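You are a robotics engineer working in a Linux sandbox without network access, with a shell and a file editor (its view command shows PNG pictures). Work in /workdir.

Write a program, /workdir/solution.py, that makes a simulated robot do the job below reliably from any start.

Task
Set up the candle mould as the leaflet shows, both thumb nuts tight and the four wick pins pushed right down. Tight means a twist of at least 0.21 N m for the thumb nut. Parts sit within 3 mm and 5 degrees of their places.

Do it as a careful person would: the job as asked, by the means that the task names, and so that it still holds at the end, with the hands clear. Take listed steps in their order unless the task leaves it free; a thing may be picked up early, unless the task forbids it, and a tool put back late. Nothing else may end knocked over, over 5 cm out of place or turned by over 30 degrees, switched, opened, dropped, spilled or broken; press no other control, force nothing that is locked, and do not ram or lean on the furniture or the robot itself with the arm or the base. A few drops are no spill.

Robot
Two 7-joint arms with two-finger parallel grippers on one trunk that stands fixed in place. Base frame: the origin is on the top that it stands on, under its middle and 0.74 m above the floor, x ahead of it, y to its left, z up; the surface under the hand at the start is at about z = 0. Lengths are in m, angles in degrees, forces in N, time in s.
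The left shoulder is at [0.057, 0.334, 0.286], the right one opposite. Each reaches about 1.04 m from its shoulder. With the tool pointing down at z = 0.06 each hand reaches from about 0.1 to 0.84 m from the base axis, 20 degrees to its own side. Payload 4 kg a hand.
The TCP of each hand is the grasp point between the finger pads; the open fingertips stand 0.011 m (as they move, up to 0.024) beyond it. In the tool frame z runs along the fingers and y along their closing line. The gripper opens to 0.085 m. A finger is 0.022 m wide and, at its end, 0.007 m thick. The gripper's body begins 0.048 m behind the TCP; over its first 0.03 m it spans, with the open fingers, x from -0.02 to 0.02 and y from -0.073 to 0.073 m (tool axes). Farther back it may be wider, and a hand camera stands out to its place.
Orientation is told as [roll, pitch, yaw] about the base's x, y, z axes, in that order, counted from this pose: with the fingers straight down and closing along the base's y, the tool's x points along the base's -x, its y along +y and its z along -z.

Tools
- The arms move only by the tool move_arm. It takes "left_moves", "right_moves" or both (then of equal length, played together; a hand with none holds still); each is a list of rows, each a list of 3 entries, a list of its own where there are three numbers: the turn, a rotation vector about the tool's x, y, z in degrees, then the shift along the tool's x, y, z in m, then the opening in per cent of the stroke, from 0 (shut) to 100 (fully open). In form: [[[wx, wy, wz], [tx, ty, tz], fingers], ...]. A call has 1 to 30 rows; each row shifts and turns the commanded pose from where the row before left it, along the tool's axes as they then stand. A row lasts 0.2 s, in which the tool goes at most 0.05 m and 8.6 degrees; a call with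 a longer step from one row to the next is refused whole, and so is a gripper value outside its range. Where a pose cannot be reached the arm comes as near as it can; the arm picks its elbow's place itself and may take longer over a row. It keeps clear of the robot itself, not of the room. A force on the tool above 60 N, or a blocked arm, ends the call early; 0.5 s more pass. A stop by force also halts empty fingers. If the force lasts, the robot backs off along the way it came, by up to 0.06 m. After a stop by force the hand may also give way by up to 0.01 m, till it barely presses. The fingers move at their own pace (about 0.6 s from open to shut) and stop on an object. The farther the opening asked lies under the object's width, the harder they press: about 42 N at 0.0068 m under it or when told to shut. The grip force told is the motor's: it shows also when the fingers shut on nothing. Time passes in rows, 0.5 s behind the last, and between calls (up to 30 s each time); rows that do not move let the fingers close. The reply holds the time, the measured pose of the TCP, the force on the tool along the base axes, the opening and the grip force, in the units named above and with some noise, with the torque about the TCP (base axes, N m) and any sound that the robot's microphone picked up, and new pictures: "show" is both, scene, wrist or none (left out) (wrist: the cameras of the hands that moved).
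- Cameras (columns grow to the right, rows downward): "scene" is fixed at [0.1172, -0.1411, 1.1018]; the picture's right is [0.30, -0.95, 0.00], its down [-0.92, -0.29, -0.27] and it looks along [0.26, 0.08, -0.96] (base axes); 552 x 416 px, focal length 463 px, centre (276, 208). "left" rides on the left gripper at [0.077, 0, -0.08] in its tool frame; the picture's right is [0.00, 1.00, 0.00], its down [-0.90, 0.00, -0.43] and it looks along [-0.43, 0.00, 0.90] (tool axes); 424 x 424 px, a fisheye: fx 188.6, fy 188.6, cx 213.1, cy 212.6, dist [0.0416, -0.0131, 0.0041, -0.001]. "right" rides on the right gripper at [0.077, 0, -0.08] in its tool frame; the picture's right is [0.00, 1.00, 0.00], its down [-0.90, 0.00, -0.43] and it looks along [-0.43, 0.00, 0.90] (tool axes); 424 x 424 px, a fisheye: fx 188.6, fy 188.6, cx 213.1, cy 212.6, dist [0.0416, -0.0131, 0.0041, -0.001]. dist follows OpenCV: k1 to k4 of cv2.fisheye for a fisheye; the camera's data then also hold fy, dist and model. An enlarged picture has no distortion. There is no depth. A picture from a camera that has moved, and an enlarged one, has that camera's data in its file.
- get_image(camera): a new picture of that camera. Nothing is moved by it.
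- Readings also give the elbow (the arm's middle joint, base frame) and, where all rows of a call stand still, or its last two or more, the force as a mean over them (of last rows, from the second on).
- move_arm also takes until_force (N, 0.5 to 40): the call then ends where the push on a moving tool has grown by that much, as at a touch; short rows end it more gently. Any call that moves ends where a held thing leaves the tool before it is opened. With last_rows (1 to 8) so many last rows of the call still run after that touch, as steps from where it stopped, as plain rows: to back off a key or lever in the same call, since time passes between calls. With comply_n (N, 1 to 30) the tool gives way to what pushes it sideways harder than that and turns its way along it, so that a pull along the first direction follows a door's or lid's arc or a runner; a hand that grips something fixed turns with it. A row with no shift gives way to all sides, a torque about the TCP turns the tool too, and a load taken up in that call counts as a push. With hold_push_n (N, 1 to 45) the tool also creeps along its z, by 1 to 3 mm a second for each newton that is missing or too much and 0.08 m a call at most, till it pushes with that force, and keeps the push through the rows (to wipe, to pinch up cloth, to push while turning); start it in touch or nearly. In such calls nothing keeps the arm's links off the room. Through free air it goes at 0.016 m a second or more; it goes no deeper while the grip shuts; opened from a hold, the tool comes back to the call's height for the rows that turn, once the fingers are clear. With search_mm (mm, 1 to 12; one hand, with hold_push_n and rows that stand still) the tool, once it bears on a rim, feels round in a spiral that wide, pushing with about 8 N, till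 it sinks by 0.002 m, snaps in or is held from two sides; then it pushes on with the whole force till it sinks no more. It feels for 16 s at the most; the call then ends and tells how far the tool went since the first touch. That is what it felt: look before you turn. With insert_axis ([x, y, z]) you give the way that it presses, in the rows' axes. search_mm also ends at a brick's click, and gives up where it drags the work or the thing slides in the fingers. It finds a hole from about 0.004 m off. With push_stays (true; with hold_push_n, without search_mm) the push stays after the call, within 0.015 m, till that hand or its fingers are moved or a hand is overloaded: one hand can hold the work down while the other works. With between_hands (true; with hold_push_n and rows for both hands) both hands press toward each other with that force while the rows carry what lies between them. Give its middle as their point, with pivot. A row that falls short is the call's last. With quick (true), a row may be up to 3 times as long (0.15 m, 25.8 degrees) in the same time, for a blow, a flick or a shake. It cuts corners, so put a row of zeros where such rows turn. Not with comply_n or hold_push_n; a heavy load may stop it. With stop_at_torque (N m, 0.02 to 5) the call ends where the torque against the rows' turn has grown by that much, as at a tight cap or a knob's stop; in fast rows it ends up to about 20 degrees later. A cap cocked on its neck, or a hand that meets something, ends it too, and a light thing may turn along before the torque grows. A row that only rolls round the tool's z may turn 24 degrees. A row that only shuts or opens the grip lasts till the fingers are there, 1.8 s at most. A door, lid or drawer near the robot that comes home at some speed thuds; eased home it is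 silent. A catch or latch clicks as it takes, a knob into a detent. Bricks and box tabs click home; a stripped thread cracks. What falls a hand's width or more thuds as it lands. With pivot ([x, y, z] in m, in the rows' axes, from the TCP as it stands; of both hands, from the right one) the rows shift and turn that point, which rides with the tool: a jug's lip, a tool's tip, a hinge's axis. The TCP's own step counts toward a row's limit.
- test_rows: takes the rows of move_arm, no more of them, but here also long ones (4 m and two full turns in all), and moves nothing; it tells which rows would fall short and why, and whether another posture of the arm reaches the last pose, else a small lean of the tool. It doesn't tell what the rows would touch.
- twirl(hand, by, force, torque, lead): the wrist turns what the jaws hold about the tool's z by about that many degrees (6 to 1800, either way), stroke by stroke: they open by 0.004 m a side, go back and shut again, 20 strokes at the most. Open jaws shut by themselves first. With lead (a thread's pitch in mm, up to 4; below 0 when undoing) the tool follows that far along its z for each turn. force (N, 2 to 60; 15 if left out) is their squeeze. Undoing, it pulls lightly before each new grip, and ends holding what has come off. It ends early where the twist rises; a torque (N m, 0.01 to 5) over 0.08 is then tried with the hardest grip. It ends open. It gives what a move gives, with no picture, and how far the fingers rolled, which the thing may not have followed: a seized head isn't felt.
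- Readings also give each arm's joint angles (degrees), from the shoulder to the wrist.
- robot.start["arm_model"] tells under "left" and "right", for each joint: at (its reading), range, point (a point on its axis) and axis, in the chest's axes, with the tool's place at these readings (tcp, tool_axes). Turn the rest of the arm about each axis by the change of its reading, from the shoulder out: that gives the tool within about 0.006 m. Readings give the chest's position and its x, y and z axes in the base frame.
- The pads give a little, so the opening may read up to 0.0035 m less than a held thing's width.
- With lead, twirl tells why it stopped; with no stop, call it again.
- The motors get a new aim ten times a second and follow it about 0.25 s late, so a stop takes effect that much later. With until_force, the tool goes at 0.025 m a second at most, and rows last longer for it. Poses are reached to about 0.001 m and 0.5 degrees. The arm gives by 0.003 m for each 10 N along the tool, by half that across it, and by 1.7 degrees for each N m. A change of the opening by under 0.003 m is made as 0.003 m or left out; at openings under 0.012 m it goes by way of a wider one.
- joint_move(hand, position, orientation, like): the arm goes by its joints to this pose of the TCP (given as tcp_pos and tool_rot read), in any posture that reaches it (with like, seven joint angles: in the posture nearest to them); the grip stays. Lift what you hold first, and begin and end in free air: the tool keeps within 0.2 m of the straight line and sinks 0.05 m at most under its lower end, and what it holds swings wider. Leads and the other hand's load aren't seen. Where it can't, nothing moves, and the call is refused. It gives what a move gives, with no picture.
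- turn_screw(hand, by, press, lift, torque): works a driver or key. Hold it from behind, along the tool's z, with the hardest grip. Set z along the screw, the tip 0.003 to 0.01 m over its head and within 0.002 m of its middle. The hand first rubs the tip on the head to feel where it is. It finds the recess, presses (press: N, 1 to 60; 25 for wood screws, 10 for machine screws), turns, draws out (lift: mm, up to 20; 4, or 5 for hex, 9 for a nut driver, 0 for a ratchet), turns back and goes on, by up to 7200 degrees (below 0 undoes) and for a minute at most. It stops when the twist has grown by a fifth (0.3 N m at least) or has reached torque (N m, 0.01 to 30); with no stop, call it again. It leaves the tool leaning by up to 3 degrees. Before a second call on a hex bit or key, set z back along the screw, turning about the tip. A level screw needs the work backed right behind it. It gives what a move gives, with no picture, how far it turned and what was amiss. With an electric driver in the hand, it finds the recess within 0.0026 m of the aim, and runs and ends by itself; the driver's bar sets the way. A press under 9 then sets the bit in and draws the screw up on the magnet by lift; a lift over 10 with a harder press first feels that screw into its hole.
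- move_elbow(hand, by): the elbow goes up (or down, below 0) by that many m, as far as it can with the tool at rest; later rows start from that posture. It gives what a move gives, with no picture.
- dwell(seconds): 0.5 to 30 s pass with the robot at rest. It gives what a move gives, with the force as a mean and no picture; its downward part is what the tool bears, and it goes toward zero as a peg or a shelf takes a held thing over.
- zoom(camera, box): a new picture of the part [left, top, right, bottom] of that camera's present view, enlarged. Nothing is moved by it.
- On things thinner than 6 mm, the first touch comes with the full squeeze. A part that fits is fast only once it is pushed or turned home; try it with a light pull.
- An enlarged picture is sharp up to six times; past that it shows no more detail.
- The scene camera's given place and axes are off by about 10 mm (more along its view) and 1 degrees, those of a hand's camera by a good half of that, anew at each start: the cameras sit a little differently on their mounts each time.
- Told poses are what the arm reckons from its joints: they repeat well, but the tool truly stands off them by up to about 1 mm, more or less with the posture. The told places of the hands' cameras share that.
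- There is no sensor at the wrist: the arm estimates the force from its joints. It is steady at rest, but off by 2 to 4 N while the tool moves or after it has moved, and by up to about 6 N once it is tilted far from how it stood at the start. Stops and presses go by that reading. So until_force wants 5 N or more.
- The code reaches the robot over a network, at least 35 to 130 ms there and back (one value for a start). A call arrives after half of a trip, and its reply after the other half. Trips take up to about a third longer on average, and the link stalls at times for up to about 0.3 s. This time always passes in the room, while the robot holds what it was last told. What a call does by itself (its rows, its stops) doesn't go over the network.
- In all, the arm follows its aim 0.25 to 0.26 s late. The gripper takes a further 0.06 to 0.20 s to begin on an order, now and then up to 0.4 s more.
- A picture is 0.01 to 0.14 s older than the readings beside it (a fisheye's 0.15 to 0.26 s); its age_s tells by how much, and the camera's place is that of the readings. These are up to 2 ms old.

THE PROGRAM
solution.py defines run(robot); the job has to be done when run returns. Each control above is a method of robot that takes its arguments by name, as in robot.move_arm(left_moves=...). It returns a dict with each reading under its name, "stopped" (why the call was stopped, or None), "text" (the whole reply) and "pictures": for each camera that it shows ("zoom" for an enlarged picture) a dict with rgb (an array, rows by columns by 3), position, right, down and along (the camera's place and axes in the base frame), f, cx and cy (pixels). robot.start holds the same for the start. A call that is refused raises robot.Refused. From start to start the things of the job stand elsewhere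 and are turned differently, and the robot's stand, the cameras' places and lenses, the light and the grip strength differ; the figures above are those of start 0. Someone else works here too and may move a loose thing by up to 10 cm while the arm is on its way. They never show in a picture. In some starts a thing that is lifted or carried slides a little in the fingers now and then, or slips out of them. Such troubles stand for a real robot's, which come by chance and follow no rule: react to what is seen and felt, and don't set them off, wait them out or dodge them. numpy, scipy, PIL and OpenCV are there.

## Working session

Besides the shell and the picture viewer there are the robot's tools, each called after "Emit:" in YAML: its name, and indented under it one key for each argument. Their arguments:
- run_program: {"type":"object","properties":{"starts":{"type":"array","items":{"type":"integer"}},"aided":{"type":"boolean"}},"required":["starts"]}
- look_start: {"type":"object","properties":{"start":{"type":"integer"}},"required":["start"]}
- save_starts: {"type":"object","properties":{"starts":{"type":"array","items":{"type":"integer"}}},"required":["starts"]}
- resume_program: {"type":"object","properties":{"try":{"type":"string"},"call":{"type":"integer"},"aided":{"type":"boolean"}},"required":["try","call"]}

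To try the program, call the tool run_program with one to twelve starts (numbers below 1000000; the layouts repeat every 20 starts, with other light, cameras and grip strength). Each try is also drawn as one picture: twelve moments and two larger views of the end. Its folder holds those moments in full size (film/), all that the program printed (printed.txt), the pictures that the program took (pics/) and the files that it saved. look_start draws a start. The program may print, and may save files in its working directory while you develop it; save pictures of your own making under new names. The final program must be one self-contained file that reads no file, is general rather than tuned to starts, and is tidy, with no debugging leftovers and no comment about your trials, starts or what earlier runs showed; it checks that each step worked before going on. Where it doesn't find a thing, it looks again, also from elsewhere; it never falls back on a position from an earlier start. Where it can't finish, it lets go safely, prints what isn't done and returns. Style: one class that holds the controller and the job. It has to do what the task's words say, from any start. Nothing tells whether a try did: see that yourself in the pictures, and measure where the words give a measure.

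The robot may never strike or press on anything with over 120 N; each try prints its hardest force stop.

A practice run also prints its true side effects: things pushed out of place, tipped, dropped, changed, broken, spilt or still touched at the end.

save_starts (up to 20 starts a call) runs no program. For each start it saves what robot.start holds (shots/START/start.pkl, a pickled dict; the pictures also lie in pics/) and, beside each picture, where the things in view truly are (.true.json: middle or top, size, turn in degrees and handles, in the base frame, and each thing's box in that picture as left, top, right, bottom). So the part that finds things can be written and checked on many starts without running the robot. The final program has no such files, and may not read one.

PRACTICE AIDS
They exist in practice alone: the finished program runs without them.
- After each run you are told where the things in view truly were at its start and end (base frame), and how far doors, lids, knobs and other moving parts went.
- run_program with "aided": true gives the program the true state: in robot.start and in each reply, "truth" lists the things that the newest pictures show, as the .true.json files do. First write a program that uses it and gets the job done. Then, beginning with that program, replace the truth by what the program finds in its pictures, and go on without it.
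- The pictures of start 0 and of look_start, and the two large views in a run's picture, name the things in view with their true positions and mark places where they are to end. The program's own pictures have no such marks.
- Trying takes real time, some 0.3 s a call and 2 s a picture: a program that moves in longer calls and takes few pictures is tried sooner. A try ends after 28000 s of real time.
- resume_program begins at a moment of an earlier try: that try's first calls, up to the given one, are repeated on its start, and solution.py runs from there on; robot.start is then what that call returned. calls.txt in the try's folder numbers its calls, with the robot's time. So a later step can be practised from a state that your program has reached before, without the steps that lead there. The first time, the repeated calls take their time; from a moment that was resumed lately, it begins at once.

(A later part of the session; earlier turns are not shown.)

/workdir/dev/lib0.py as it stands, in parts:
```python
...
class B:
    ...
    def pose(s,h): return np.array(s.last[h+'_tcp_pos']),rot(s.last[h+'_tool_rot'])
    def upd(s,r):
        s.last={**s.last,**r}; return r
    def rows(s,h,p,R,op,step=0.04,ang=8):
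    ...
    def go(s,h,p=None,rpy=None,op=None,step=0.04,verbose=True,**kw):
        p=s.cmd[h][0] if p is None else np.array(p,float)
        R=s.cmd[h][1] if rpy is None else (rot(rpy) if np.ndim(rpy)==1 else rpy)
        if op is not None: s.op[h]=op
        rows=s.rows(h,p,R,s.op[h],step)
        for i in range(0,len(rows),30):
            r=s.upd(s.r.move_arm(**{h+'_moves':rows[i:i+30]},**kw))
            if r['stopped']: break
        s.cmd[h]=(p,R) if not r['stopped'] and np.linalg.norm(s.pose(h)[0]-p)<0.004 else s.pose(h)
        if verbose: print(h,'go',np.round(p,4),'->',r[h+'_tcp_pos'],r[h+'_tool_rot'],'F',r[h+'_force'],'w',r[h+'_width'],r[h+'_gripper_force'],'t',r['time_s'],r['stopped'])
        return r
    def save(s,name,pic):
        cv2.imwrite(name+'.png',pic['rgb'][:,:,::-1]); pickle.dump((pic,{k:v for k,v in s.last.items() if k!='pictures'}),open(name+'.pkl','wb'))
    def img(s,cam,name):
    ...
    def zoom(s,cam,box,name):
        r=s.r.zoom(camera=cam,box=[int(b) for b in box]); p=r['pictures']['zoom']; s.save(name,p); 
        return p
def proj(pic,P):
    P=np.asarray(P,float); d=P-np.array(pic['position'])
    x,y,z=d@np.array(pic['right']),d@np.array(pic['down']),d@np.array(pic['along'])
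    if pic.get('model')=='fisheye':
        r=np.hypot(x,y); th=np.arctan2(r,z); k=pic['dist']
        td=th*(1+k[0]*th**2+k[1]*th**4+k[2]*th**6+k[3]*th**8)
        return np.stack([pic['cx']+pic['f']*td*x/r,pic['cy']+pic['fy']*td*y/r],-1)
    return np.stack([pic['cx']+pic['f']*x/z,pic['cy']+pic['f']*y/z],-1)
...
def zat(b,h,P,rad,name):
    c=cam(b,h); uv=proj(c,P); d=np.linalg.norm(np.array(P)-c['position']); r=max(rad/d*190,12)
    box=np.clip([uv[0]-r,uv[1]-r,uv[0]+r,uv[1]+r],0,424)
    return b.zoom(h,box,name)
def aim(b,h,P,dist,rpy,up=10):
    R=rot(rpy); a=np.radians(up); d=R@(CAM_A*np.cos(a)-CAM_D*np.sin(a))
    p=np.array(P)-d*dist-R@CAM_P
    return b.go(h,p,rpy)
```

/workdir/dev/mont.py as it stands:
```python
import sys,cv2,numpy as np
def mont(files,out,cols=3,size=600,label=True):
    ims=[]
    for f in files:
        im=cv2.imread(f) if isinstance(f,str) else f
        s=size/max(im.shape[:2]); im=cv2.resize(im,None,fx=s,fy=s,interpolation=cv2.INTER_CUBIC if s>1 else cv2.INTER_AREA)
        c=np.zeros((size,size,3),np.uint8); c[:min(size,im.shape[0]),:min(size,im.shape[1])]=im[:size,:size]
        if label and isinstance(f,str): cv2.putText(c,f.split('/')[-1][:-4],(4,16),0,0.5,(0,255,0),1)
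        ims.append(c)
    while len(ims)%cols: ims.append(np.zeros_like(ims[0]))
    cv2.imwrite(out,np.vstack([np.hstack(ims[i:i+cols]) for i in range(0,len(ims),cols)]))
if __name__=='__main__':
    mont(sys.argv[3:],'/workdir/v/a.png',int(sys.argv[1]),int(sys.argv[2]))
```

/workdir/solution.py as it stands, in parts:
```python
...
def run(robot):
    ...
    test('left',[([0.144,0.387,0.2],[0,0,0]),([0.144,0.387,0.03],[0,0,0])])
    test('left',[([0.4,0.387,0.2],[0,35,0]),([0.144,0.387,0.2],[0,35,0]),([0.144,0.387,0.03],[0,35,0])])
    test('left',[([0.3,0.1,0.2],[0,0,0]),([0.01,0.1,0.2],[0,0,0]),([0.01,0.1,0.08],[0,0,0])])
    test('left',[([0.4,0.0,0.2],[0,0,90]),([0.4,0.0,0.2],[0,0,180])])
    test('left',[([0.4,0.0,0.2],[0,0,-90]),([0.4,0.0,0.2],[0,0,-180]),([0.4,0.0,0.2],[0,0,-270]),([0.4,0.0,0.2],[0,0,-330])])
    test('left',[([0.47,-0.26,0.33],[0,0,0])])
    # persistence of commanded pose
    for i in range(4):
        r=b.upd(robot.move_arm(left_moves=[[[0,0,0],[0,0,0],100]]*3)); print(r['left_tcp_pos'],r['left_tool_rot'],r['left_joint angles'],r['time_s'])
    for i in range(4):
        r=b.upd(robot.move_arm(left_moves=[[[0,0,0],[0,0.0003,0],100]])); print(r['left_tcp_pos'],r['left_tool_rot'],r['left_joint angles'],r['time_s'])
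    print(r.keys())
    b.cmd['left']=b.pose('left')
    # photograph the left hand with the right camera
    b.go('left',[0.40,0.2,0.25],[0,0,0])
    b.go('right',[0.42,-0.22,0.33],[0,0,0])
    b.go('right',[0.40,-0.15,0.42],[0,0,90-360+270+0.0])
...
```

View /workdir/v/a.png

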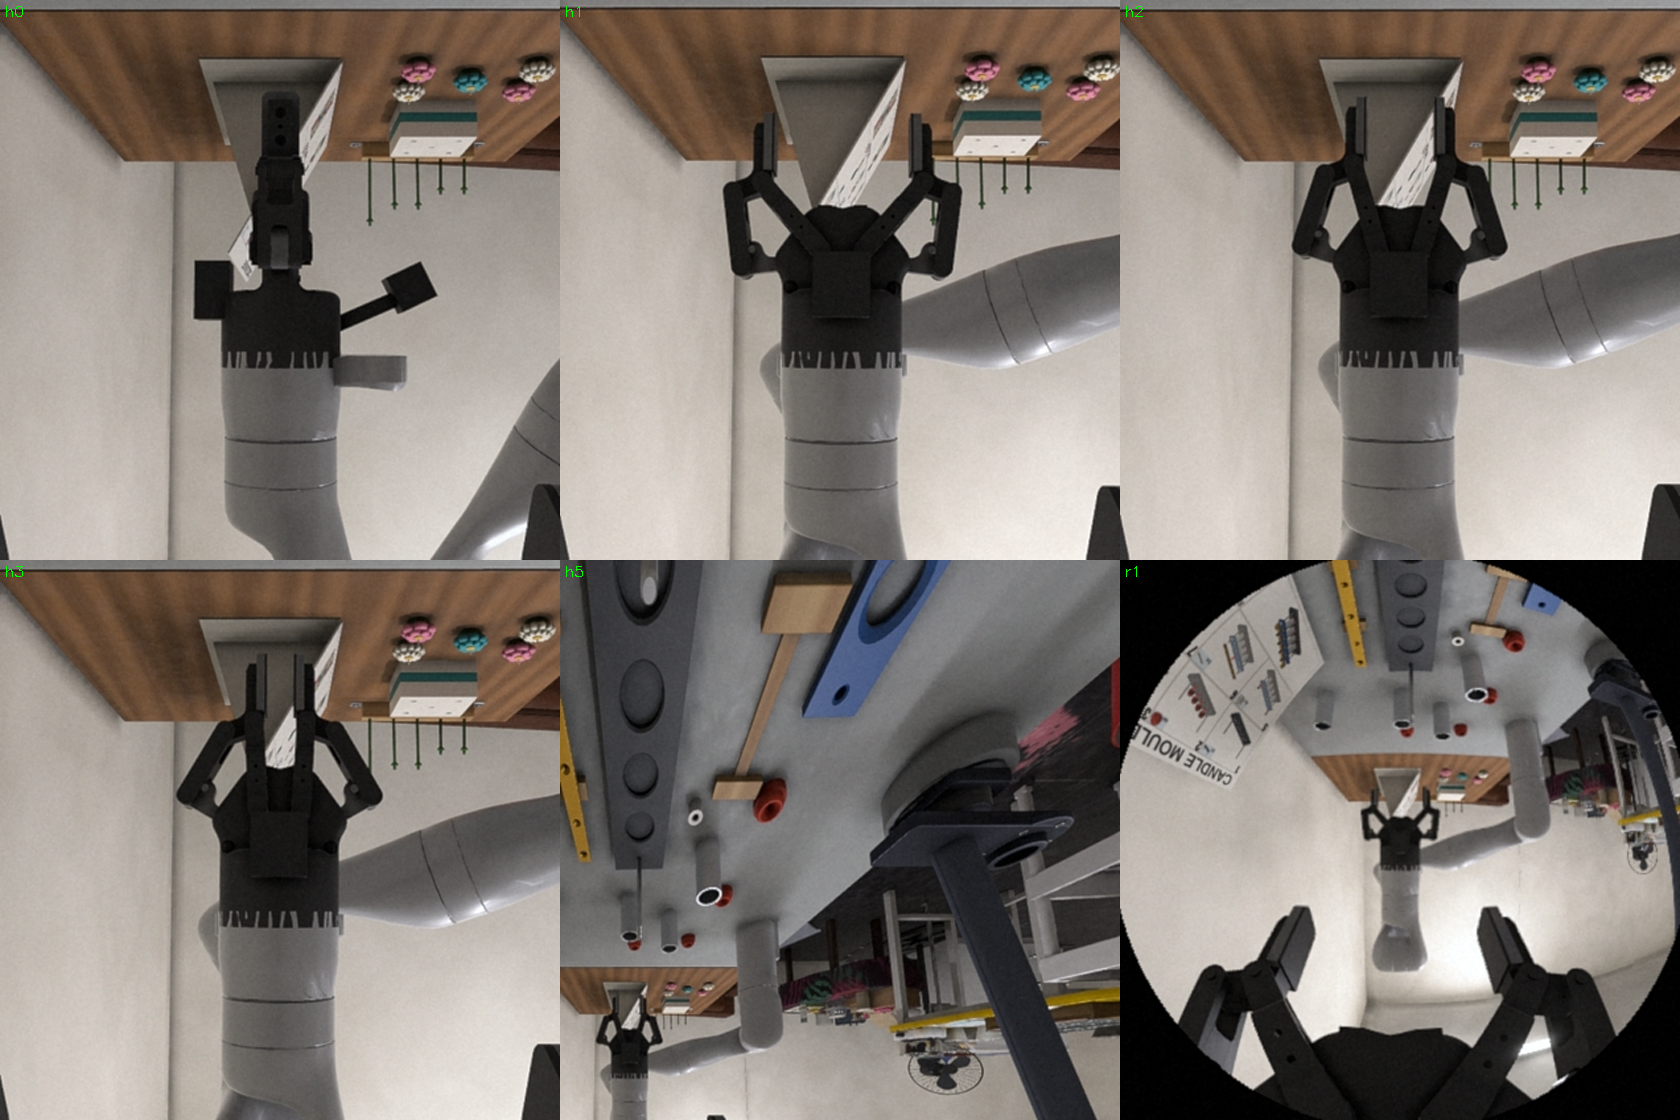

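```bash
cd /workdir/runs/004_start0; sed -n 15,24p printed.txt | cut -c1-700; python3 - <<'E'
import pickle,numpy as np,cv2,sys
sys.path.insert(0,'/workdir/dev')
from lib0 import *
out=[]
for k in range(4):
    pic,last=pickle.load(open(f'h{k}.pkl','rb'))
    p=np.array(last['left_tcp_pos'])
    xs=np.arange(-0.12,0.12,0.0005); zs=np.arange(0.24,-0.04,-0.0005)
    X,Z=np.meshgrid(xs,zs)
    P=np.stack([p[0]+X,p[1]+0*X,p[2]+Z],-1)
    uv=proj(pic,P).astype(np.float32)
    im=cv2.remap(pic['rgb'][:,:,::-1].copy(),uv[...,0]-.5,uv[...,1]-.5,cv2.INTER_CUBIC)
    im=((im/255.)**0.6*255).astype(np.uint8)
    im=cv2.resize(im,None,fx=1.6,fy=1.6)
    for x in np.arange(-0.12,0.12,0.02):
        c=int((x+0.12)/0.0005*1.6); cv2.line(im,(c,0),(c,2000),(0,160,0),1); cv2.putText(im,'%d'%round(x*1000),(c+2,12),0,.4,(255,0,0))
    for z in np.arange(-0.04,0.24,0.02):
        c=int((0.24-z)/0.0005*1.6); cv2.line(im,(0,c),(2000,c),(0,160,0),1); cv2.putText(im,'%d'%round(z*1000),(2,c-2),0,.4,(255,0,0))
    out.append(im)
cv2.imwrite('/workdir/v/a.png',np.vstack([np.hstack(out[:2]),np.hstack(out[2:])]))
E
```

```text
[0.4088, 0.2105, 0.3393] [0.0, 0.0, 0.1] [-36.1, 27.5, -84.1, 90.2, 27.4, 87.1, 131.3] 1.6
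[0.4088, 0.2105, 0.3393] [0.0, 0.0, 0.1] [-36.1, 27.5, -84.1, 90.2, 27.4, 87.1, 131.3] 2.8
[0.4088, 0.2105, 0.3393] [0.0, 0.0, 0.1] [-36.1, 27.5, -84.1, 90.2, 27.4, 87.1, 131.3] 3.9
[0.4088, 0.2105, 0.3393] [0.0, 0.0, 0.1] [-36.1, 27.5, -84.1, 90.2, 27.4, 87.1, 131.3] 5.1
[0.4088, 0.2105, 0.3393] [0.0, 0.0, 0.1] [-36.1, 27.5, -84.1, 90.2, 27.4, 87.1, 131.3] 5.9
[0.4088, 0.2105, 0.3393] [0.0, 0.0, 0.1] [-36.1, 27.5, -84.1, 90.2, 27.4, 87.1, 131.3] 6.6
[0.4084, 0.2115, 0.3393] [0.0, 0.0, 0.1] [-36.4, 27.5, -84.2, 90.3, 27.3, 87.0, 131.4] 7.4
[0.4084, 0.2114, 0.3393] [0.0, 0.0, 0.1] [-36.4, 27.5, -84.2, 90.3, 27.4, 87.1, 131.4] 8.2
dict_keys(['stopped', 'text', 'time_s', 'left_tcp_pos', 'left_tool_rot', 'left_force', 'left_wrist_torque', 'left_width', 'left_gripper_force', 'left_joint angles', 'left_elbow', 'right_tcp_pos', 'right_tool_rot', 'right_force', 'right_wrist_torque', 'right_width', 'right_gripper_force', 'right_joint angles', 'right_elbow', "left joints allow a turn about the tool's z of", 'chest position', 'chest axes', 'truth', 'pictures'])
left go [0.4  0.2  0.25] -> [0.3997, 0.2001, 0.2492] [0.1, 0.1, 0.1] F [-0.3, 0.1, 0.6] w 0.0852 0.1 t 9.3 None
```

View /workdir/v/a.png

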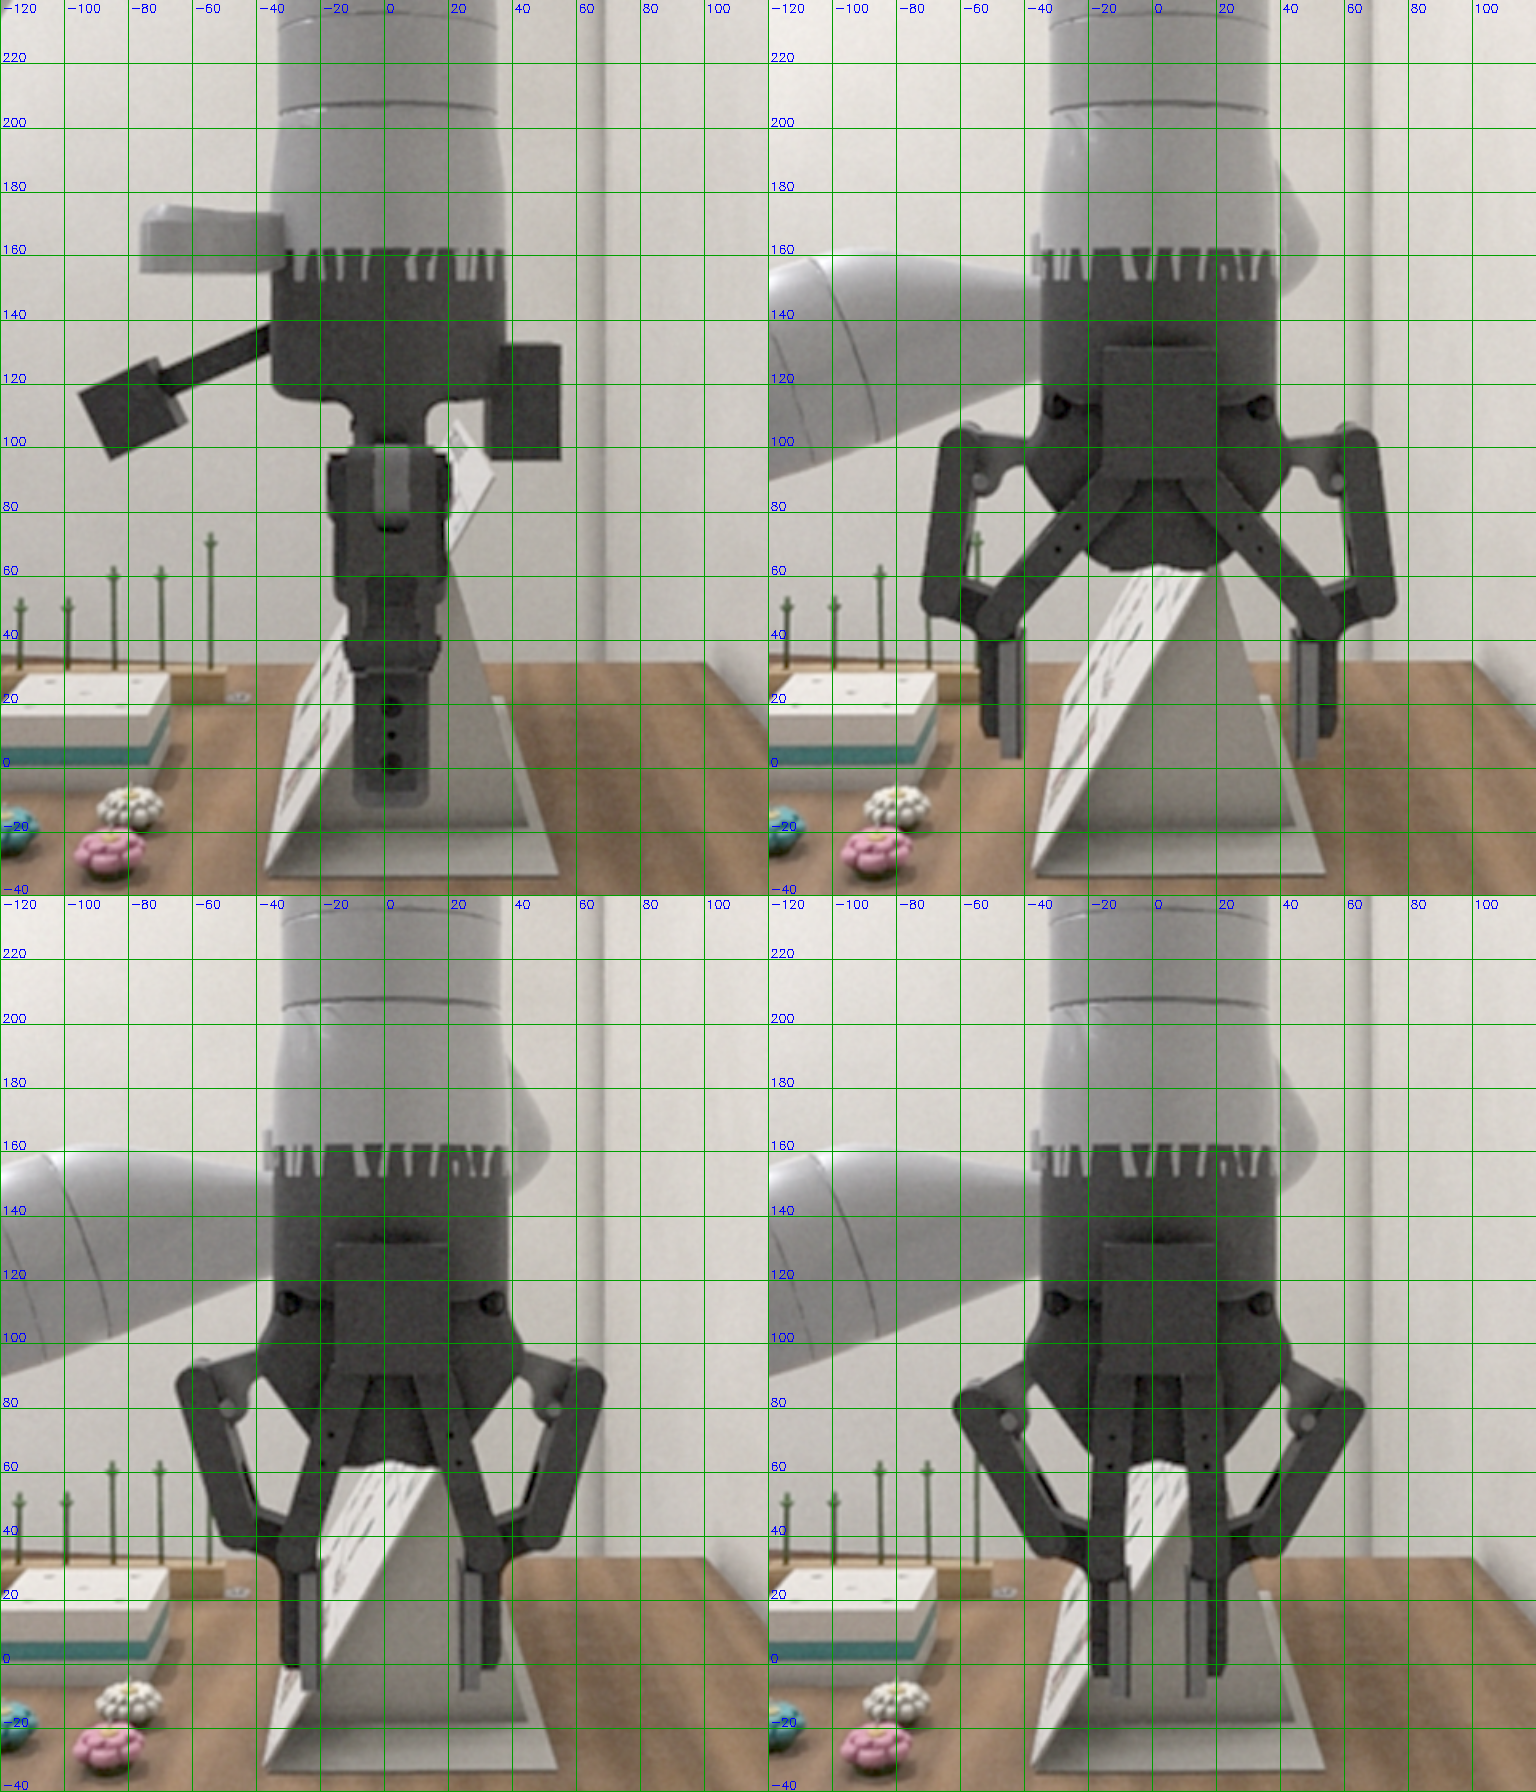

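```bash
cd /workdir; python3 - <<'E'
s=open('dev/lib0.py').read()
s=s.replace("rows=s.rows(h,p,R,s.op[h],step)","rows=s.rows(h,p,R,s.op[h],step)+[[[0,0,0],[0,0,0],float(s.op[h])]]*(0 if kw else 4)")
s=s.replace("for k,v in s.last.items() if k!='pictures'","for k,v in s.last.items() if k not in('pictures','arm_model')")
s=s.replace("    return b.go(h,p,rpy)\n","    return p\n")
s+='''
def yawto(b,h,p,y0,y1,pitch=0):
    n=max(1,int(np.ceil(abs(y1-y0)/100))); p0=b.cmd[h][0]
    for i in range(1,n+1): b.go(h,p0+(np.array(p)-p0)*i/n,[0,pitch,y0+(y1-y0)*i/n],verbose=i==n)
def truth(b,name): return [t for t in b.r.start['truth'] if t['name']==name]
'''
open('dev/lib0.py','w').write(s)
E
cat dev/lib0.py - > solution.py <<'E'
def run(robot):
    b=B(robot)
    base=np.array(truth(b,'mould base')[0]['centre']); base[2]=0.016
    bar=np.array(truth(b,'pin guide bar')[0]['centre'])
    plate=np.array(truth(b,'pouring plate')[0]['centre'])
    for h,o,sg in (('right','left',1),('left','right',-1)):
        b.go(o,[0.35,0.45*sg,0.35],[0,0,0])
        b.go(h,[0.33,-0.2*sg,0.3],[0,25,0])
        for op in (100,60,30):
            b.go(h,op=op); b.upd(robot.dwell(seconds=0.7))
            p,R=b.pose(h)
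            for s in (-1,1):
                zat(b,h,p+R@[0,s*(op*0.000425+0.003),(100-op)*0.00018-0.008],0.027,f'{h}_f{op}_{s}')
        b.go(h,op=100)
        y0=0;k=0
        for yaw,pitch,dist,up in ((0,0,0.3,25),(0,0,0.45,25),(0,20,0.33,5),(90,0,0.33,25),(180,0,0.3,25),(180,-15,0.4,35),(260,0,0.33,25),(130,25,0.35,0)):
            yawto(b,h,aim(b,h,base,dist,[0,pitch,yaw],up),y0,yaw,pitch); y0=yaw
            print(b.last[h+'_joint angles'],b.last[h+'_elbow'])
            zat(b,h,base,0.18,f'{h}_base{k}')
            zat(b,h,bar+[0,0.085,0],0.08,f'{h}_barA{k}')
            zat(b,h,bar-[0,0.085,0],0.08,f'{h}_barB{k}')
            if h=='right':
                zat(b,h,base+[0,0.085,0],0.085,f'{h}_baseA{k}')
                zat(b,h,base-[0,0.085,0],0.085,f'{h}_baseB{k}')
                zat(b,h,plate+[0,0.085,0],0.08,f'{h}_plateA{k}')
                zat(b,h,plate-[0,0.085,0],0.08,f'{h}_plateB{k}')
            k+=1
        yawto(b,h,[0.35,-0.3*sg,0.35],y0,0)
E
```

```text
(no output)
```

Emit:
run_program:
  starts: [3,14]
  aided: true

```text
start 3: the program ran to its end; ended at 80 s after 132 calls; force stops 0; side effects: none; picture: runs/005_start3/film.png
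truly, at the start (base frame, m): mould base middle [0.395, -0.078, 0.083], turned -88.0 degrees; silicone plug middle [0.35, 0.121, 0.013], turned -84.0 degrees; mould tube middle [0.127, 0.144, 0.045], turned -22.0 degrees; wick pin middle [0.441, -0.292, 0.084], turned -90.0 degrees; silicone plug middle [0.149, 0.223, 0.013], turned -12.0 degrees; mould tube middle [0.417, 0.291, 0.045], turned 113.0 degrees; wick pin middle [0.441, -0.331, 0.084], turned -90.0 degrees; silicone plug middle [0.171, 0.028, 0.013], turned -54.0 degrees; mould tube middle [0.506, 0.165, 0.045], turned 149.0 degrees; wick pin middle [0.442, -0.37, 0.084], turned -90.0 degrees; silicone plug middle [0.23, 0.127, 0.013], turned 82.0 degrees; mould tube middle [0.506, 0.316, 0.045], turned -137.0 degrees; wick pin middle [0.442, -0.409, 0.084], turned -90.0 degrees; pouring plate middle [0.275, -0.098, 0.019], turned -88.0 degrees; pin guide bar middle [0.475, -0.05, 0.017], turned -90.0 degrees; spacer middle [0.26, -0.476, 0.01], turned -102.0 degrees
truly, at the end (base frame, m): mould base middle [0.395, -0.078, 0.083], turned -88.0 degrees; silicone plug middle [0.35, 0.121, 0.013], turned -84.0 degrees; mould tube middle [0.127, 0.144, 0.045], turned -22.0 degrees; wick pin middle [0.441, -0.292, 0.084], turned -90.0 degrees; silicone plug middle [0.149, 0.223, 0.013], turned -12.0 degrees; mould tube middle [0.417, 0.291, 0.045], turned 113.0 degrees; wick pin middle [0.441, -0.331, 0.084], turned -90.0 degrees; silicone plug middle [0.171, 0.028, 0.013], turned -54.0 degrees; mould tube middle [0.506, 0.165, 0.045], turned 149.0 degrees; wick pin middle [0.442, -0.37, 0.084], turned -90.0 degrees; silicone plug middle [0.23, 0.127, 0.013], turned 82.0 degrees; mould tube middle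 [0.506, 0.316, 0.045], turned -137.0 degrees; wick pin middle [0.442, -0.409, 0.084], turned -90.0 degrees; pouring plate middle [0.275, -0.098, 0.019], turned -88.0 degrees; pin guide bar middle [0.475, -0.05, 0.017], turned -90.0 degrees; spacer middle [0.26, -0.476, 0.01], turned -102.0 degrees
, -117.9, 87.4, 71.6, 117.1, 175.2] [0.4551, -0.2821, 0.4219]
right go [ 0.35 -0.3   0.35] -> [0.3505, -0.2994, 0.3508] [-0.2, -0.2, 0.3] F [1.5, -1.4, 0.6] w 0.0853 0.0 t 42.0 None
right go [ 0.35 -0.45  0.35] -> [0.3508, -0.4497, 0.3518] [-0.2, -0.2, 0.3] F [-0.1, -2.6, -0.7] w 0.0853 0.0 t 44.1 None
left go [0.33 0.2  0.3 ] -> [0.3295, 0.2, 0.3001] [-0.1, 25.0, -0.3] F [1.0, 1.7, 0.9] w 0.0853 0.0 t 46.9 None
left go [0.33 0.2  0.3 ] -> [0.3295, 0.2, 0.3001] [-0.1, 25.0, -0.3] F [0.7, 1.8, 0.8] w 0.0853 0.0 t 48.4 None
left go [0.33 0.2  0.3 ] -> [0.3295, 0.2, 0.3] [-0.1, 25.0, -0.3] F [0.8, 1.7, 1.0] w 0.0511 0.0 t 51.8 None
left go [0.33 0.2  0.3 ] -> [0.3295, 0.2, 0.3] [-0.1, 25.0, -0.3] F [0.7, 1.8, 0.9] w 0.0252 0.0 t 55.1 None
left go [0.33 0.2  0.3 ] -> [0.3296, 0.2, 0.3] [-0.1, 25.0, -0.3] F [0.7, 1.7, 0.8] w 0.0853 0.0 t 58.6 None
left go [ 0.4691 -0.078   0.236 ] -> [0.4118, 0.0397, 0.263] [-0.2, 10.5, 0.0] F [-0.4, 1.3, 0.2] w 0.0853 0.1 t 60.6 None
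[175.3, -54.5, 91.3, 79.9, 44.4, 97.0, 102.6] [0.398, 0.3462, 0.5358]
left go [ 0.4677 -0.078   0.386 ] -> [0.4131, 0.0391, 0.2642] [-0.2, 10.5, 0.5] F [0.4, 1.1, 0.2] w 0.0853 0.0 t 61.6 None
[175.4, -54.3, 91.5, 79.5, 44.2, 97.1, 102.3] [0.3982, 0.3449, 0.5358]
left go [ 0.4369 -0.078   0.2445] -> [0.4139, 0.038, 0.2652] [-0.2, 10.5, 0.5] F [0.2, 2.4, -0.2] w 0.0853 0.1 t 62.5 None
[175.6, -54.3, 91.5, 79.1, 44.3, 97.3, 102.5] [0.398, 0.344, 0.5359]
left go [ 0.395  -0.0041  0.266 ] -> [0.405, 0.0193, 0.2645] [1.5, 5.9, 42.4] F [1.8, 0.9, 0.2] w 0.0853 0.1 t 64.5 None
[175.3, -49.5, 94.0, 84.4, 43.5, 88.9, 59.2] [0.376, 0.344, 0.5639]
left go [ 0.3209 -0.078   0.236 ] -> [0.3988, 0.0137, 0.2631] [1.7, 5.7, 54.1] F [1.2, 1.3, 1.2] w 0.0853 0.1 t 66.1 None
[175.4, -47.3, 96.1, 86.0, 41.6, 85.6, 47.9] [0.3651, 0.3421, 0.5762]
left go [ 0.3386 -0.078   0.3568] -> [0.3984, 0.0127, 0.265] [1.6, 5.8, 55.6] F [1.1, 0.8, -0.4] w 0.0853 0.0 t 67.1 None
[175.4, -46.9, 96.2, 85.9, 41.3, 85.4, 46.7] [0.363, 0.3419, 0.578]
left go [ 0.3822 -0.1507  0.266 ] -> [0.4002, 0.012, 0.265] [1.3, 6.2, 54.5] F [0.3, 1.0, -0.5] w 0.0853 0.1 t 68.0 None
[175.1, -47.3, 95.8, 85.9, 41.6, 85.3, 47.8] [0.3651, 0.344, 0.5762]
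left go [ 0.374  -0.053   0.2609] -> [0.3747, -0.0535, 0.2616] [0.1, 24.8, 130.1] F [2.4, 1.0, 0.7] w 0.0853 0.1 t 73.2 None
[173.0, -41.1, 88.3, 108.3, 62.6, 61.2, -53.9] [0.331, 0.352, 0.607]
left go [0.35 0.3  0.35] -> [0.3494, 0.3, 0.3497] [0.0, 0.0, 0.2] F [0.2, -0.1, -0.2] w 0.0853 0.1 t 79.7 None

start 14: the program ran to its end; ended at 96 s after 132 calls; force stops 0; side effects: none; picture: runs/005_start14/film.png
truly, at the start (base frame, m): mould base middle [0.388, -0.049, 0.083], turned 86.0 degrees; silicone plug middle [0.186, 0.076, 0.013], turned 60.0 degrees; mould tube middle [0.453, 0.255, 0.045], turned -154.0 degrees; wick pin middle [0.441, -0.292, 0.084], turned -90.0 degrees; silicone plug middle [0.151, 0.248, 0.013], turned -56.0 degrees; mould tube middle [0.314, 0.253, 0.045], turned -87.0 degrees; wick pin middle [0.441, -0.331, 0.084], turned -90.0 degrees; silicone plug middle [0.112, 0.014, 0.013], turned -48.0 degrees; mould tube middle [0.455, 0.172, 0.045], turned -64.0 degrees; wick pin middle [0.441, -0.37, 0.084], turned -90.0 degrees; silicone plug middle [0.517, 0.338, 0.013], turned -85.0 degrees; mould tube middle [0.236, 0.356, 0.045], turned 95.0 degrees; wick pin middle [0.441, -0.409, 0.084], turned -90.0 degrees; pouring plate middle [0.255, -0.05, 0.019], turned -90.0 degrees; pin guide bar middle [0.475, -0.05, 0.017], turned -90.0 degrees; spacer middle [0.447, -0.495, 0.01], turned -56.0 degrees
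truly, at the end (base frame, m): mould base middle [0.388, -0.049, 0.083], turned 86.0 degrees; silicone plug middle [0.186, 0.076, 0.013], turned 60.0 degrees; mould tube middle [0.453, 0.255, 0.045], turned -154.0 degrees; wick pin middle [0.441, -0.292, 0.084], turned -90.0 degrees; silicone plug middle [0.151, 0.248, 0.013], turned -56.0 degrees; mould tube middle [0.314, 0.253, 0.045], turned -87.0 degrees; wick pin middle [0.441, -0.331, 0.084], turned -90.0 degrees; silicone plug middle [0.112, 0.014, 0.013], turned -48.0 degrees; mould tube middle [0.455, 0.172, 0.045], turned -64.0 degrees; wick pin middle [0.441, -0.37, 0.084], turned -90.0 degrees; silicone plug middle [0.517, 0.338, 0.013], turned -85.0 degrees; mould tube middle [0.236, 0.356, 0.045], turned 95.0 degrees; wick pin middle [0.441, -0.409, 0.084], turned -90.0 degrees; pouring plate middle [0.255, -0.05, 0.019], turned -90.0 degrees; pin guide bar middle [0.475, -0.05, 0.017], turned -90.0 degrees; spacer middle [0.447, -0.495, 0.01], turned -56.0 degrees
0.9, 175.4] [0.4299, -0.3521, 0.485]
right go [ 0.35 -0.3   0.35] -> [0.3511, -0.3, 0.3504] [0.1, -0.2, 0.3] F [2.6, 0.9, 1.1] w 0.0851 0.1 t 42.2 None
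right go [ 0.35 -0.45  0.35] -> [0.3516, -0.4496, 0.351] [-0.1, -0.2, 0.4] F [1.7, -1.0, -0.4] w 0.0851 0.0 t 44.4 None
left go [0.33 0.2  0.3 ] -> [0.3302, 0.2003, 0.2996] [0.2, 24.8, 0.0] F [0.3, -0.2, -0.5] w 0.0851 0.0 t 47.2 None
left go [0.33 0.2  0.3 ] -> [0.3302, 0.2003, 0.2996] [0.2, 24.8, 0.0] F [0.4, -0.1, -0.4] w 0.0851 0.0 t 48.8 None
left go [0.33 0.2  0.3 ] -> [0.3302, 0.2003, 0.2996] [0.2, 24.8, 0.0] F [0.3, -0.1, -0.6] w 0.0511 0.0 t 52.3 None
left go [0.33 0.2  0.3 ] -> [0.3302, 0.2003, 0.2995] [0.2, 24.8, 0.0] F [0.3, 0.0, -0.4] w 0.0253 0.1 t 55.9 None
left go [0.33 0.2  0.3 ] -> [0.3303, 0.2003, 0.2995] [0.2, 24.8, 0.0] F [0.3, 0.1, -0.6] w 0.0847 0.1 t 59.6 None
left go [ 0.4621 -0.049   0.236 ] -> [0.4623, -0.0488, 0.2358] [-0.1, 0.0, -0.1] F [0.6, -0.7, 0.6] w 0.0847 0.1 t 62.5 None
[18.6, 46.2, -53.9, 67.3, 36.0, 82.8, 112.8] [0.3471, 0.2419, 0.5811]
left go [ 0.4607 -0.049   0.386 ] -> [0.4606, -0.0482, 0.386] [0.0, 0.0, -0.1] F [1.0, 0.3, -0.2] w 0.0847 0.0 t 65.1 None
[26.3, 42.3, -53.1, 41.1, 34.2, 106.9, 120.4] [0.3142, 0.213, 0.5999]
left go [ 0.4299 -0.049   0.2445] -> [0.4297, -0.0484, 0.2442] [0.2, 20.1, -0.1] F [-0.4, -0.5, -0.9] w 0.0847 0.0 t 67.6 None
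[19.0, 55.1, -57.2, 52.2, 26.0, 99.8, 118.0] [0.386, 0.2269, 0.5311]
left go [0.388  0.0249 0.266 ] -> [0.3883, 0.025, 0.2654] [0.0, 0.3, 90.0] F [2.0, 0.0, 0.6] w 0.0851 0.1 t 71.8 None
[18.1, 25.2, -36.6, 87.4, 15.3, 72.2, 33.3] [0.2291, 0.2819, 0.6679]
left go [ 0.3139 -0.049   0.236 ] -> [0.3138, -0.0485, 0.2358] [0.1, 0.1, 179.9] F [0.7, 0.5, -0.9] w 0.0847 0.2 t 75.9 None
[45.0, 24.5, -16.0, 89.9, 7.2, 66.5, -62.4] [0.1861, 0.212, 0.669]
left go [ 0.3316 -0.049   0.3568] -> [0.3313, -0.0481, 0.3563] [0.3, -15.1, 179.9] F [0.5, 0.5, 0.0] w 0.0847 0.0 t 78.5 None
[36.6, 30.0, -19.6, 61.0, -2.7, 99.2, -54.6] [0.231, 0.2101, 0.651]
left go [ 0.3752 -0.1217  0.266 ] -> [0.3755, -0.1214, 0.2656] [0.1, -0.1, -99.9] F [-0.1, 0.9, -0.4] w 0.0847 0.2 t 82.4 None
[56.1, 34.8, 2.4, 65.4, -1.4, 79.7, -134.0] [0.199, 0.133, 0.6309]
left go [ 0.367  -0.024   0.2609] -> [0.367, -0.0241, 0.2608] [0.3, 25.0, 130.2] F [1.9, 0.3, 0.9] w 0.0847 0.0 t 89.2 None
[17.5, 12.3, -36.6, 110.4, 13.7, 35.3, -11.5] [0.144, 0.311, 0.6981]
left go [0.35 0.3  0.35] -> [0.35, 0.3006, 0.349] [0.0, 0.0, 0.2] F [0.8, -0.6, -0.1] w 0.0847 0.2 t 95.9 None
```

```bash
cd /workdir/runs/005_start3; head -34 printed.txt | cut -c1-170; python3 -c "
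import pickle
for s in range(20):
    d=pickle.load(open(f'/workdir/shots/{s}/start.pkl','rb')); print(s,d['left_joint angles'],d['right_joint angles'],d['left_tool_rot'],d['right_tool_rot'])
"; python3 - <<'E'
import sys; sys.path.insert(0,'/workdir/dev')
from mont import *
f=['right_f100_-1','right_f100_1','right_f30_1','../005_start14/left_f100_-1','../005_start14/left_f60_1','../005_start14/left_f30_1']
mont([((cv2.imread(x+'.png')/255.)**0.6*255).astype(np.uint8) for x in f],'/workdir/v/a.png',3,600)
E
```

```text
left go [0.35 0.45 0.35] -> [0.3503, 0.4505, 0.35] [0.0, 0.0, 0.1] F [1.8, 0.8, 1.1] w 0.0853 0.1 t 4.5 None
right go [ 0.33 -0.2   0.3 ] -> [0.3299, -0.2001, 0.3002] [0.0, 24.7, 0.0] F [2.2, -2.4, -0.8] w 0.0853 0.0 t 6.6 None
right go [ 0.33 -0.2   0.3 ] -> [0.3299, -0.2001, 0.3002] [0.0, 24.7, 0.0] F [2.2, -2.3, -0.8] w 0.0853 0.0 t 8.2 None
right go [ 0.33 -0.2   0.3 ] -> [0.3299, -0.2001, 0.3002] [0.0, 24.7, 0.0] F [2.1, -2.5, -0.8] w 0.0511 0.1 t 11.5 None
right go [ 0.33 -0.2   0.3 ] -> [0.33, -0.2001, 0.3001] [0.0, 24.7, 0.0] F [2.3, -2.5, -0.8] w 0.0252 0.1 t 14.8 None
right go [ 0.33 -0.2   0.3 ] -> [0.33, -0.2001, 0.3] [0.0, 24.7, 0.0] F [2.0, -2.4, -0.9] w 0.0853 0.0 t 18.2 None
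right go [ 0.4691 -0.078   0.236 ] -> [0.4686, -0.0778, 0.2365] [0.0, -0.1, -0.1] F [-0.8, -1.8, -0.7] w 0.0853 0.1 t 20.5 None
[5.2, 33.2, -43.8, 84.1, 23.6, 72.1, 128.3] [0.2859, -0.3161, 0.64]
right go [ 0.4677 -0.078   0.386 ] -> [0.4673, -0.0777, 0.3862] [0.0, -0.1, -0.1] F [-0.3, -4.5, -0.1] w 0.0853 0.0 t 23.1 None
[7.8, 28.9, -45.5, 61.6, 20.4, 96.8, 132.9] [0.2589, -0.3101, 0.6561]
right go [ 0.4369 -0.078   0.2445] -> [0.4363, -0.0778, 0.2447] [-0.1, 19.9, 0.0] F [1.2, -1.9, -0.7] w 0.0853 0.1 t 25.8 None
[5.3, 42.6, -44.9, 70.7, 14.6, 91.4, 133.1] [0.341, -0.3109, 0.5981]
right go [ 0.395  -0.0041  0.266 ] -> [0.3944, -0.0042, 0.2665] [-0.2, -0.1, 90.1] F [0.1, -2.0, 0.3] w 0.0853 0.0 t 30.0 None
[5.5, 60.3, -101.0, 82.9, 61.3, 103.0, 175.4] [0.4219, -0.308, 0.5002]
right go [ 0.3209 -0.078   0.236 ] -> [0.3855, -0.012, 0.2624] [-0.1, -0.3, 99.6] F [0.8, -1.9, 0.3] w 0.0853 0.0 t 31.5 None
[9.2, 72.1, -117.8, 86.1, 71.9, 117.3, 175.3] [0.456, -0.28, 0.4212]
right go [ 0.3386 -0.078   0.3568] -> [0.3838, -0.0127, 0.2626] [-0.1, -0.2, 100.1] F [0.8, -0.9, 0.2] w 0.0853 0.0 t 32.8 None
[9.2, 72.0, -117.8, 86.4, 71.7, 117.3, 175.5] [0.4559, -0.281, 0.4211]
right go [ 0.3822 -0.1507  0.266 ] -> [0.383, -0.013, 0.2625] [-0.2, -0.2, 100.1] F [-0.4, -1.1, 0.2] w 0.0853 0.1 t 34.0 None
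[9.3, 71.9, -117.8, 86.5, 71.6, 117.3, 175.3] [0.4551, -0.2801, 0.4219]
right go [ 0.374  -0.053   0.2609] -> [0.3814, -0.0142, 0.2618] [-0.7, -0.2, 100.6] F [-0.7, 0.7, 0.8] w 0.0853 0.0 t 36.0 None
[9.1, 71.9, -117.9, 87.4, 71.6, 117.1, 175.2] [0.4551, -0.2821, 0.4219]
right go [ 0.35 -0.3   0.35] -> [0.3505, -0.2994, 0.3508] [-0.2, -0.2, 0.3] F [1.5, -1.4, 0.6] w 0.0853 0.0 t 42.0 None
right go [ 0.35 -0.45  0.35] -> [0.3508, -0.4497, 0.3518] [-0.2, -0.2, 0.3] F [-0.1, -2.6, -0.7] w 0.0853 0.0 t 44.1 None
left go [0.33 0.2  0.3 ] -> [0.3295, 0.2, 0.3001] [-0.1, 25.0, -0.3] F [1.0, 1.7, 0.9] w 0.0853 0.0 t 46.9 None
left go [0.33 0.2  0.3 ] -> [0.3295, 0.2, 0.3001] [-0.1, 25.0, -0.3] F [0.7, 1.8, 0.8] w 0.0853 0.0 t 48.4 None
left go [0.33 0.2  0.3 ] -> [0.3295, 0.2, 0.3] [-0.1, 25.0, -0.3] F [0.8, 1.7, 1.0] w 0.0511 0.0 t 51.8 None
left go [0.33 0.2  0.3 ] -> [0.3295, 0.2, 0.3] [-0.1, 25.0, -0.3] F [0.7, 1.8, 0.9] w 0.0252 0.0 t 55.1 None
left go [0.33 0.2  0.3 ] -> [0.3296, 0.2, 0.3] [-0.1, 25.0, -0.3] F [0.7, 1.7, 0.8] w 0.0853 0.0 t 58.6 None
left go [ 0.4691 -0.078   0.236 ] -> [0.4118, 0.0397, 0.263] [-0.2, 10.5, 0.0] F [-0.4, 1.3, 0.2] w 0.0853 0.1 t 60.6 None
[175.3, -54.5, 91.3, 79.9, 44.4, 97.0, 102.6] [0.398, 0.3462, 0.5358]
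left go [ 0.4677 -0.078   0.386 ] -> [0.4131, 0.0391, 0.2642] [-0.2, 10.5, 0.5] F [0.4, 1.1, 0.2] w 0.0853 0.0 t 61.6 None
[175.4, -54.3, 91.5, 79.5, 44.2, 97.1, 102.3] [0.3982, 0.3449, 0.5358]
left go [ 0.4369 -0.078   0.2445] -> [0.4139, 0.038, 0.2652] [-0.2, 10.5, 0.5] F [0.2, 2.4, -0.2] w 0.0853 0.1 t 62.5 None
0 [-36.1, 27.5, -84.1, 90.2, 27.4, 87.1, 131.3] [-35.4, 34.6, -79.8, 81.5, 33.9, 91.3, 138.6] [0.0, 0.0, 0.1] [0.1, 0.0, 0.0]
1 [17.6, 9.7, -23.4, 80.5, 3.9, 90.6, 139.5] [-36.6, 34.5, -79.7, 83.2, 33.7, 89.8, 138.9] [0.1, 0.0, -0.1] [0.1, 0.0, 0.0]
2 [-44.0, 27.0, -92.3, 87.3, 27.0, 93.4, 133.2] [-0.2, 21.6, -40.6, 83.6, 14.0, 80.0, 139.2] [0.0, 0.0, 0.1] [0.0, 0.0, 0.1]
3 [17.8, 8.5, -21.5, 81.0, 3.1, 91.1, 141.0] [-17.8, 14.7, -51.2, 80.3, 11.4, 90.2, 147.6] [0.0, 0.0, 0.1] [0.0, -0.1, 0.0]
4 [-11.0, 11.2, -38.1, 83.8, 6.8, 87.4, 153.2] [12.3, 6.5, -24.7, 86.6, 2.7, 87.5, 143.0] [0.0, 0.0, 0.0] [0.0, 0.0, 0.0]
5 [-6.8, 16.1, -39.2, 89.0, 10.3, 78.6, 146.7] [10.5, 5.5, -25.3, 84.9, 2.3, 90.2, 144.3] [0.0, 0.0, 0.0] [0.0, 0.1, 0.0]
6 [25.4, 19.7, 51.0, 81.6, -15.1, 85.9, -155.0] [29.4, 24.2, -9.3, 62.6, 3.8, 93.5, 142.4] [0.1, 0.1, 0.0] [0.1, 0.0, 0.0]
7 [13.8, 8.6, -25.6, 88.1, 3.7, 84.0, 140.5] [-28.0, 18.8, -64.7, 90.4, 17.2, 81.5, 142.2] [-0.1, 0.0, 0.0] [0.1, -0.2, 0.2]
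8 [-40.1, 38.7, -81.1, 80.9, 38.3, 91.6, 142.6] [15.9, 8.3, -23.2, 83.6, 3.3, 88.8, 141.0] [0.1, -0.1, 0.1] [0.0, 0.0, 0.0]
9 [-9.7, 16.7, 28.6, 85.2, -8.0, 80.1, -141.5] [46.1, 22.7, -1.2, 84.1, 0.5, 73.2, 132.9] [0.0, 0.0, 0.1] [-0.1, 0.0, 0.2]
10 [16.5, 8.4, -22.9, 83.1, 3.3, 89.2, 140.8] [-29.2, 29.9, -66.8, 81.1, 27.3, 86.5, 143.7] [0.1, 0.0, 0.0] [0.0, -0.1, 0.0]
11 [22.6, 12.6, -21.3, 80.6, 4.6, 87.6, 136.4] [-38.1, 18.8, -76.0, 85.4, 18.1, 89.7, 142.9] [0.0, 0.0, 0.0] [0.2, -0.1, 0.1]
12 [24.2, 11.1, -16.9, 87.2, 3.2, 82.1, 138.7] [-36.5, 27.2, -68.4, 85.2, 25.2, 84.6, 148.1] [0.0, 0.0, 0.1] [0.1, -0.1, 0.2]
13 [110.6, -25.9, 69.5, 95.1, 24.2, 94.1, 138.6] [25.4, 23.9, -14.9, 66.3, 6.0, 90.4, 141.1] [-0.1, 0.0, 0.1] [0.0, -0.1, 0.1]
14 [4.6, 22.7, -35.9, 84.5, 13.5, 77.1, 138.6] [108.9, -32.6, 63.1, 101.3, 28.8, 94.2, 132.4] [0.1, 0.0, 0.0] [0.1, 0.0, 0.0]
15 [7.2, 18.3, 33.2, 82.4, -10.0, 82.3, -153.8] [45.0, 19.7, -0.6, 79.8, 0.2, 80.5, 134.5] [0.0, 0.0, -0.1] [0.1, 0.0, 0.2]
16 [-30.6, 16.0, -64.7, 86.1, 14.4, 87.0, 146.0] [-16.8, 15.3, -49.6, 85.4, 11.5, 84.6, 147.0] [0.0, 0.0, 0.0] [0.2, 0.0, -0.1]
17 [20.5, 10.0, -20.6, 80.4, 3.5, 90.2, 139.3] [13.7, 3.1, -18.9, 86.0, 1.0, 91.1, 147.4] [0.0, 0.0, 0.0] [0.0, 0.0, 0.0]
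18 [23.7, -2.1, -3.6, 90.9, -0.2, 91.1, 152.7] [35.7, 10.3, -3.1, 79.6, 0.6, 90.1, 141.3] [-0.1, 0.0, -0.1] [0.0, 0.0, 0.0]
19 [-5.8, 18.2, -41.6, 86.6, 12.1, 79.8, 143.5] [-27.9, 14.7, -60.8, 82.7, 12.6, 89.9, 147.7] [0.0, 0.0, 0.0] [0.3, 0.0, -0.3]
```

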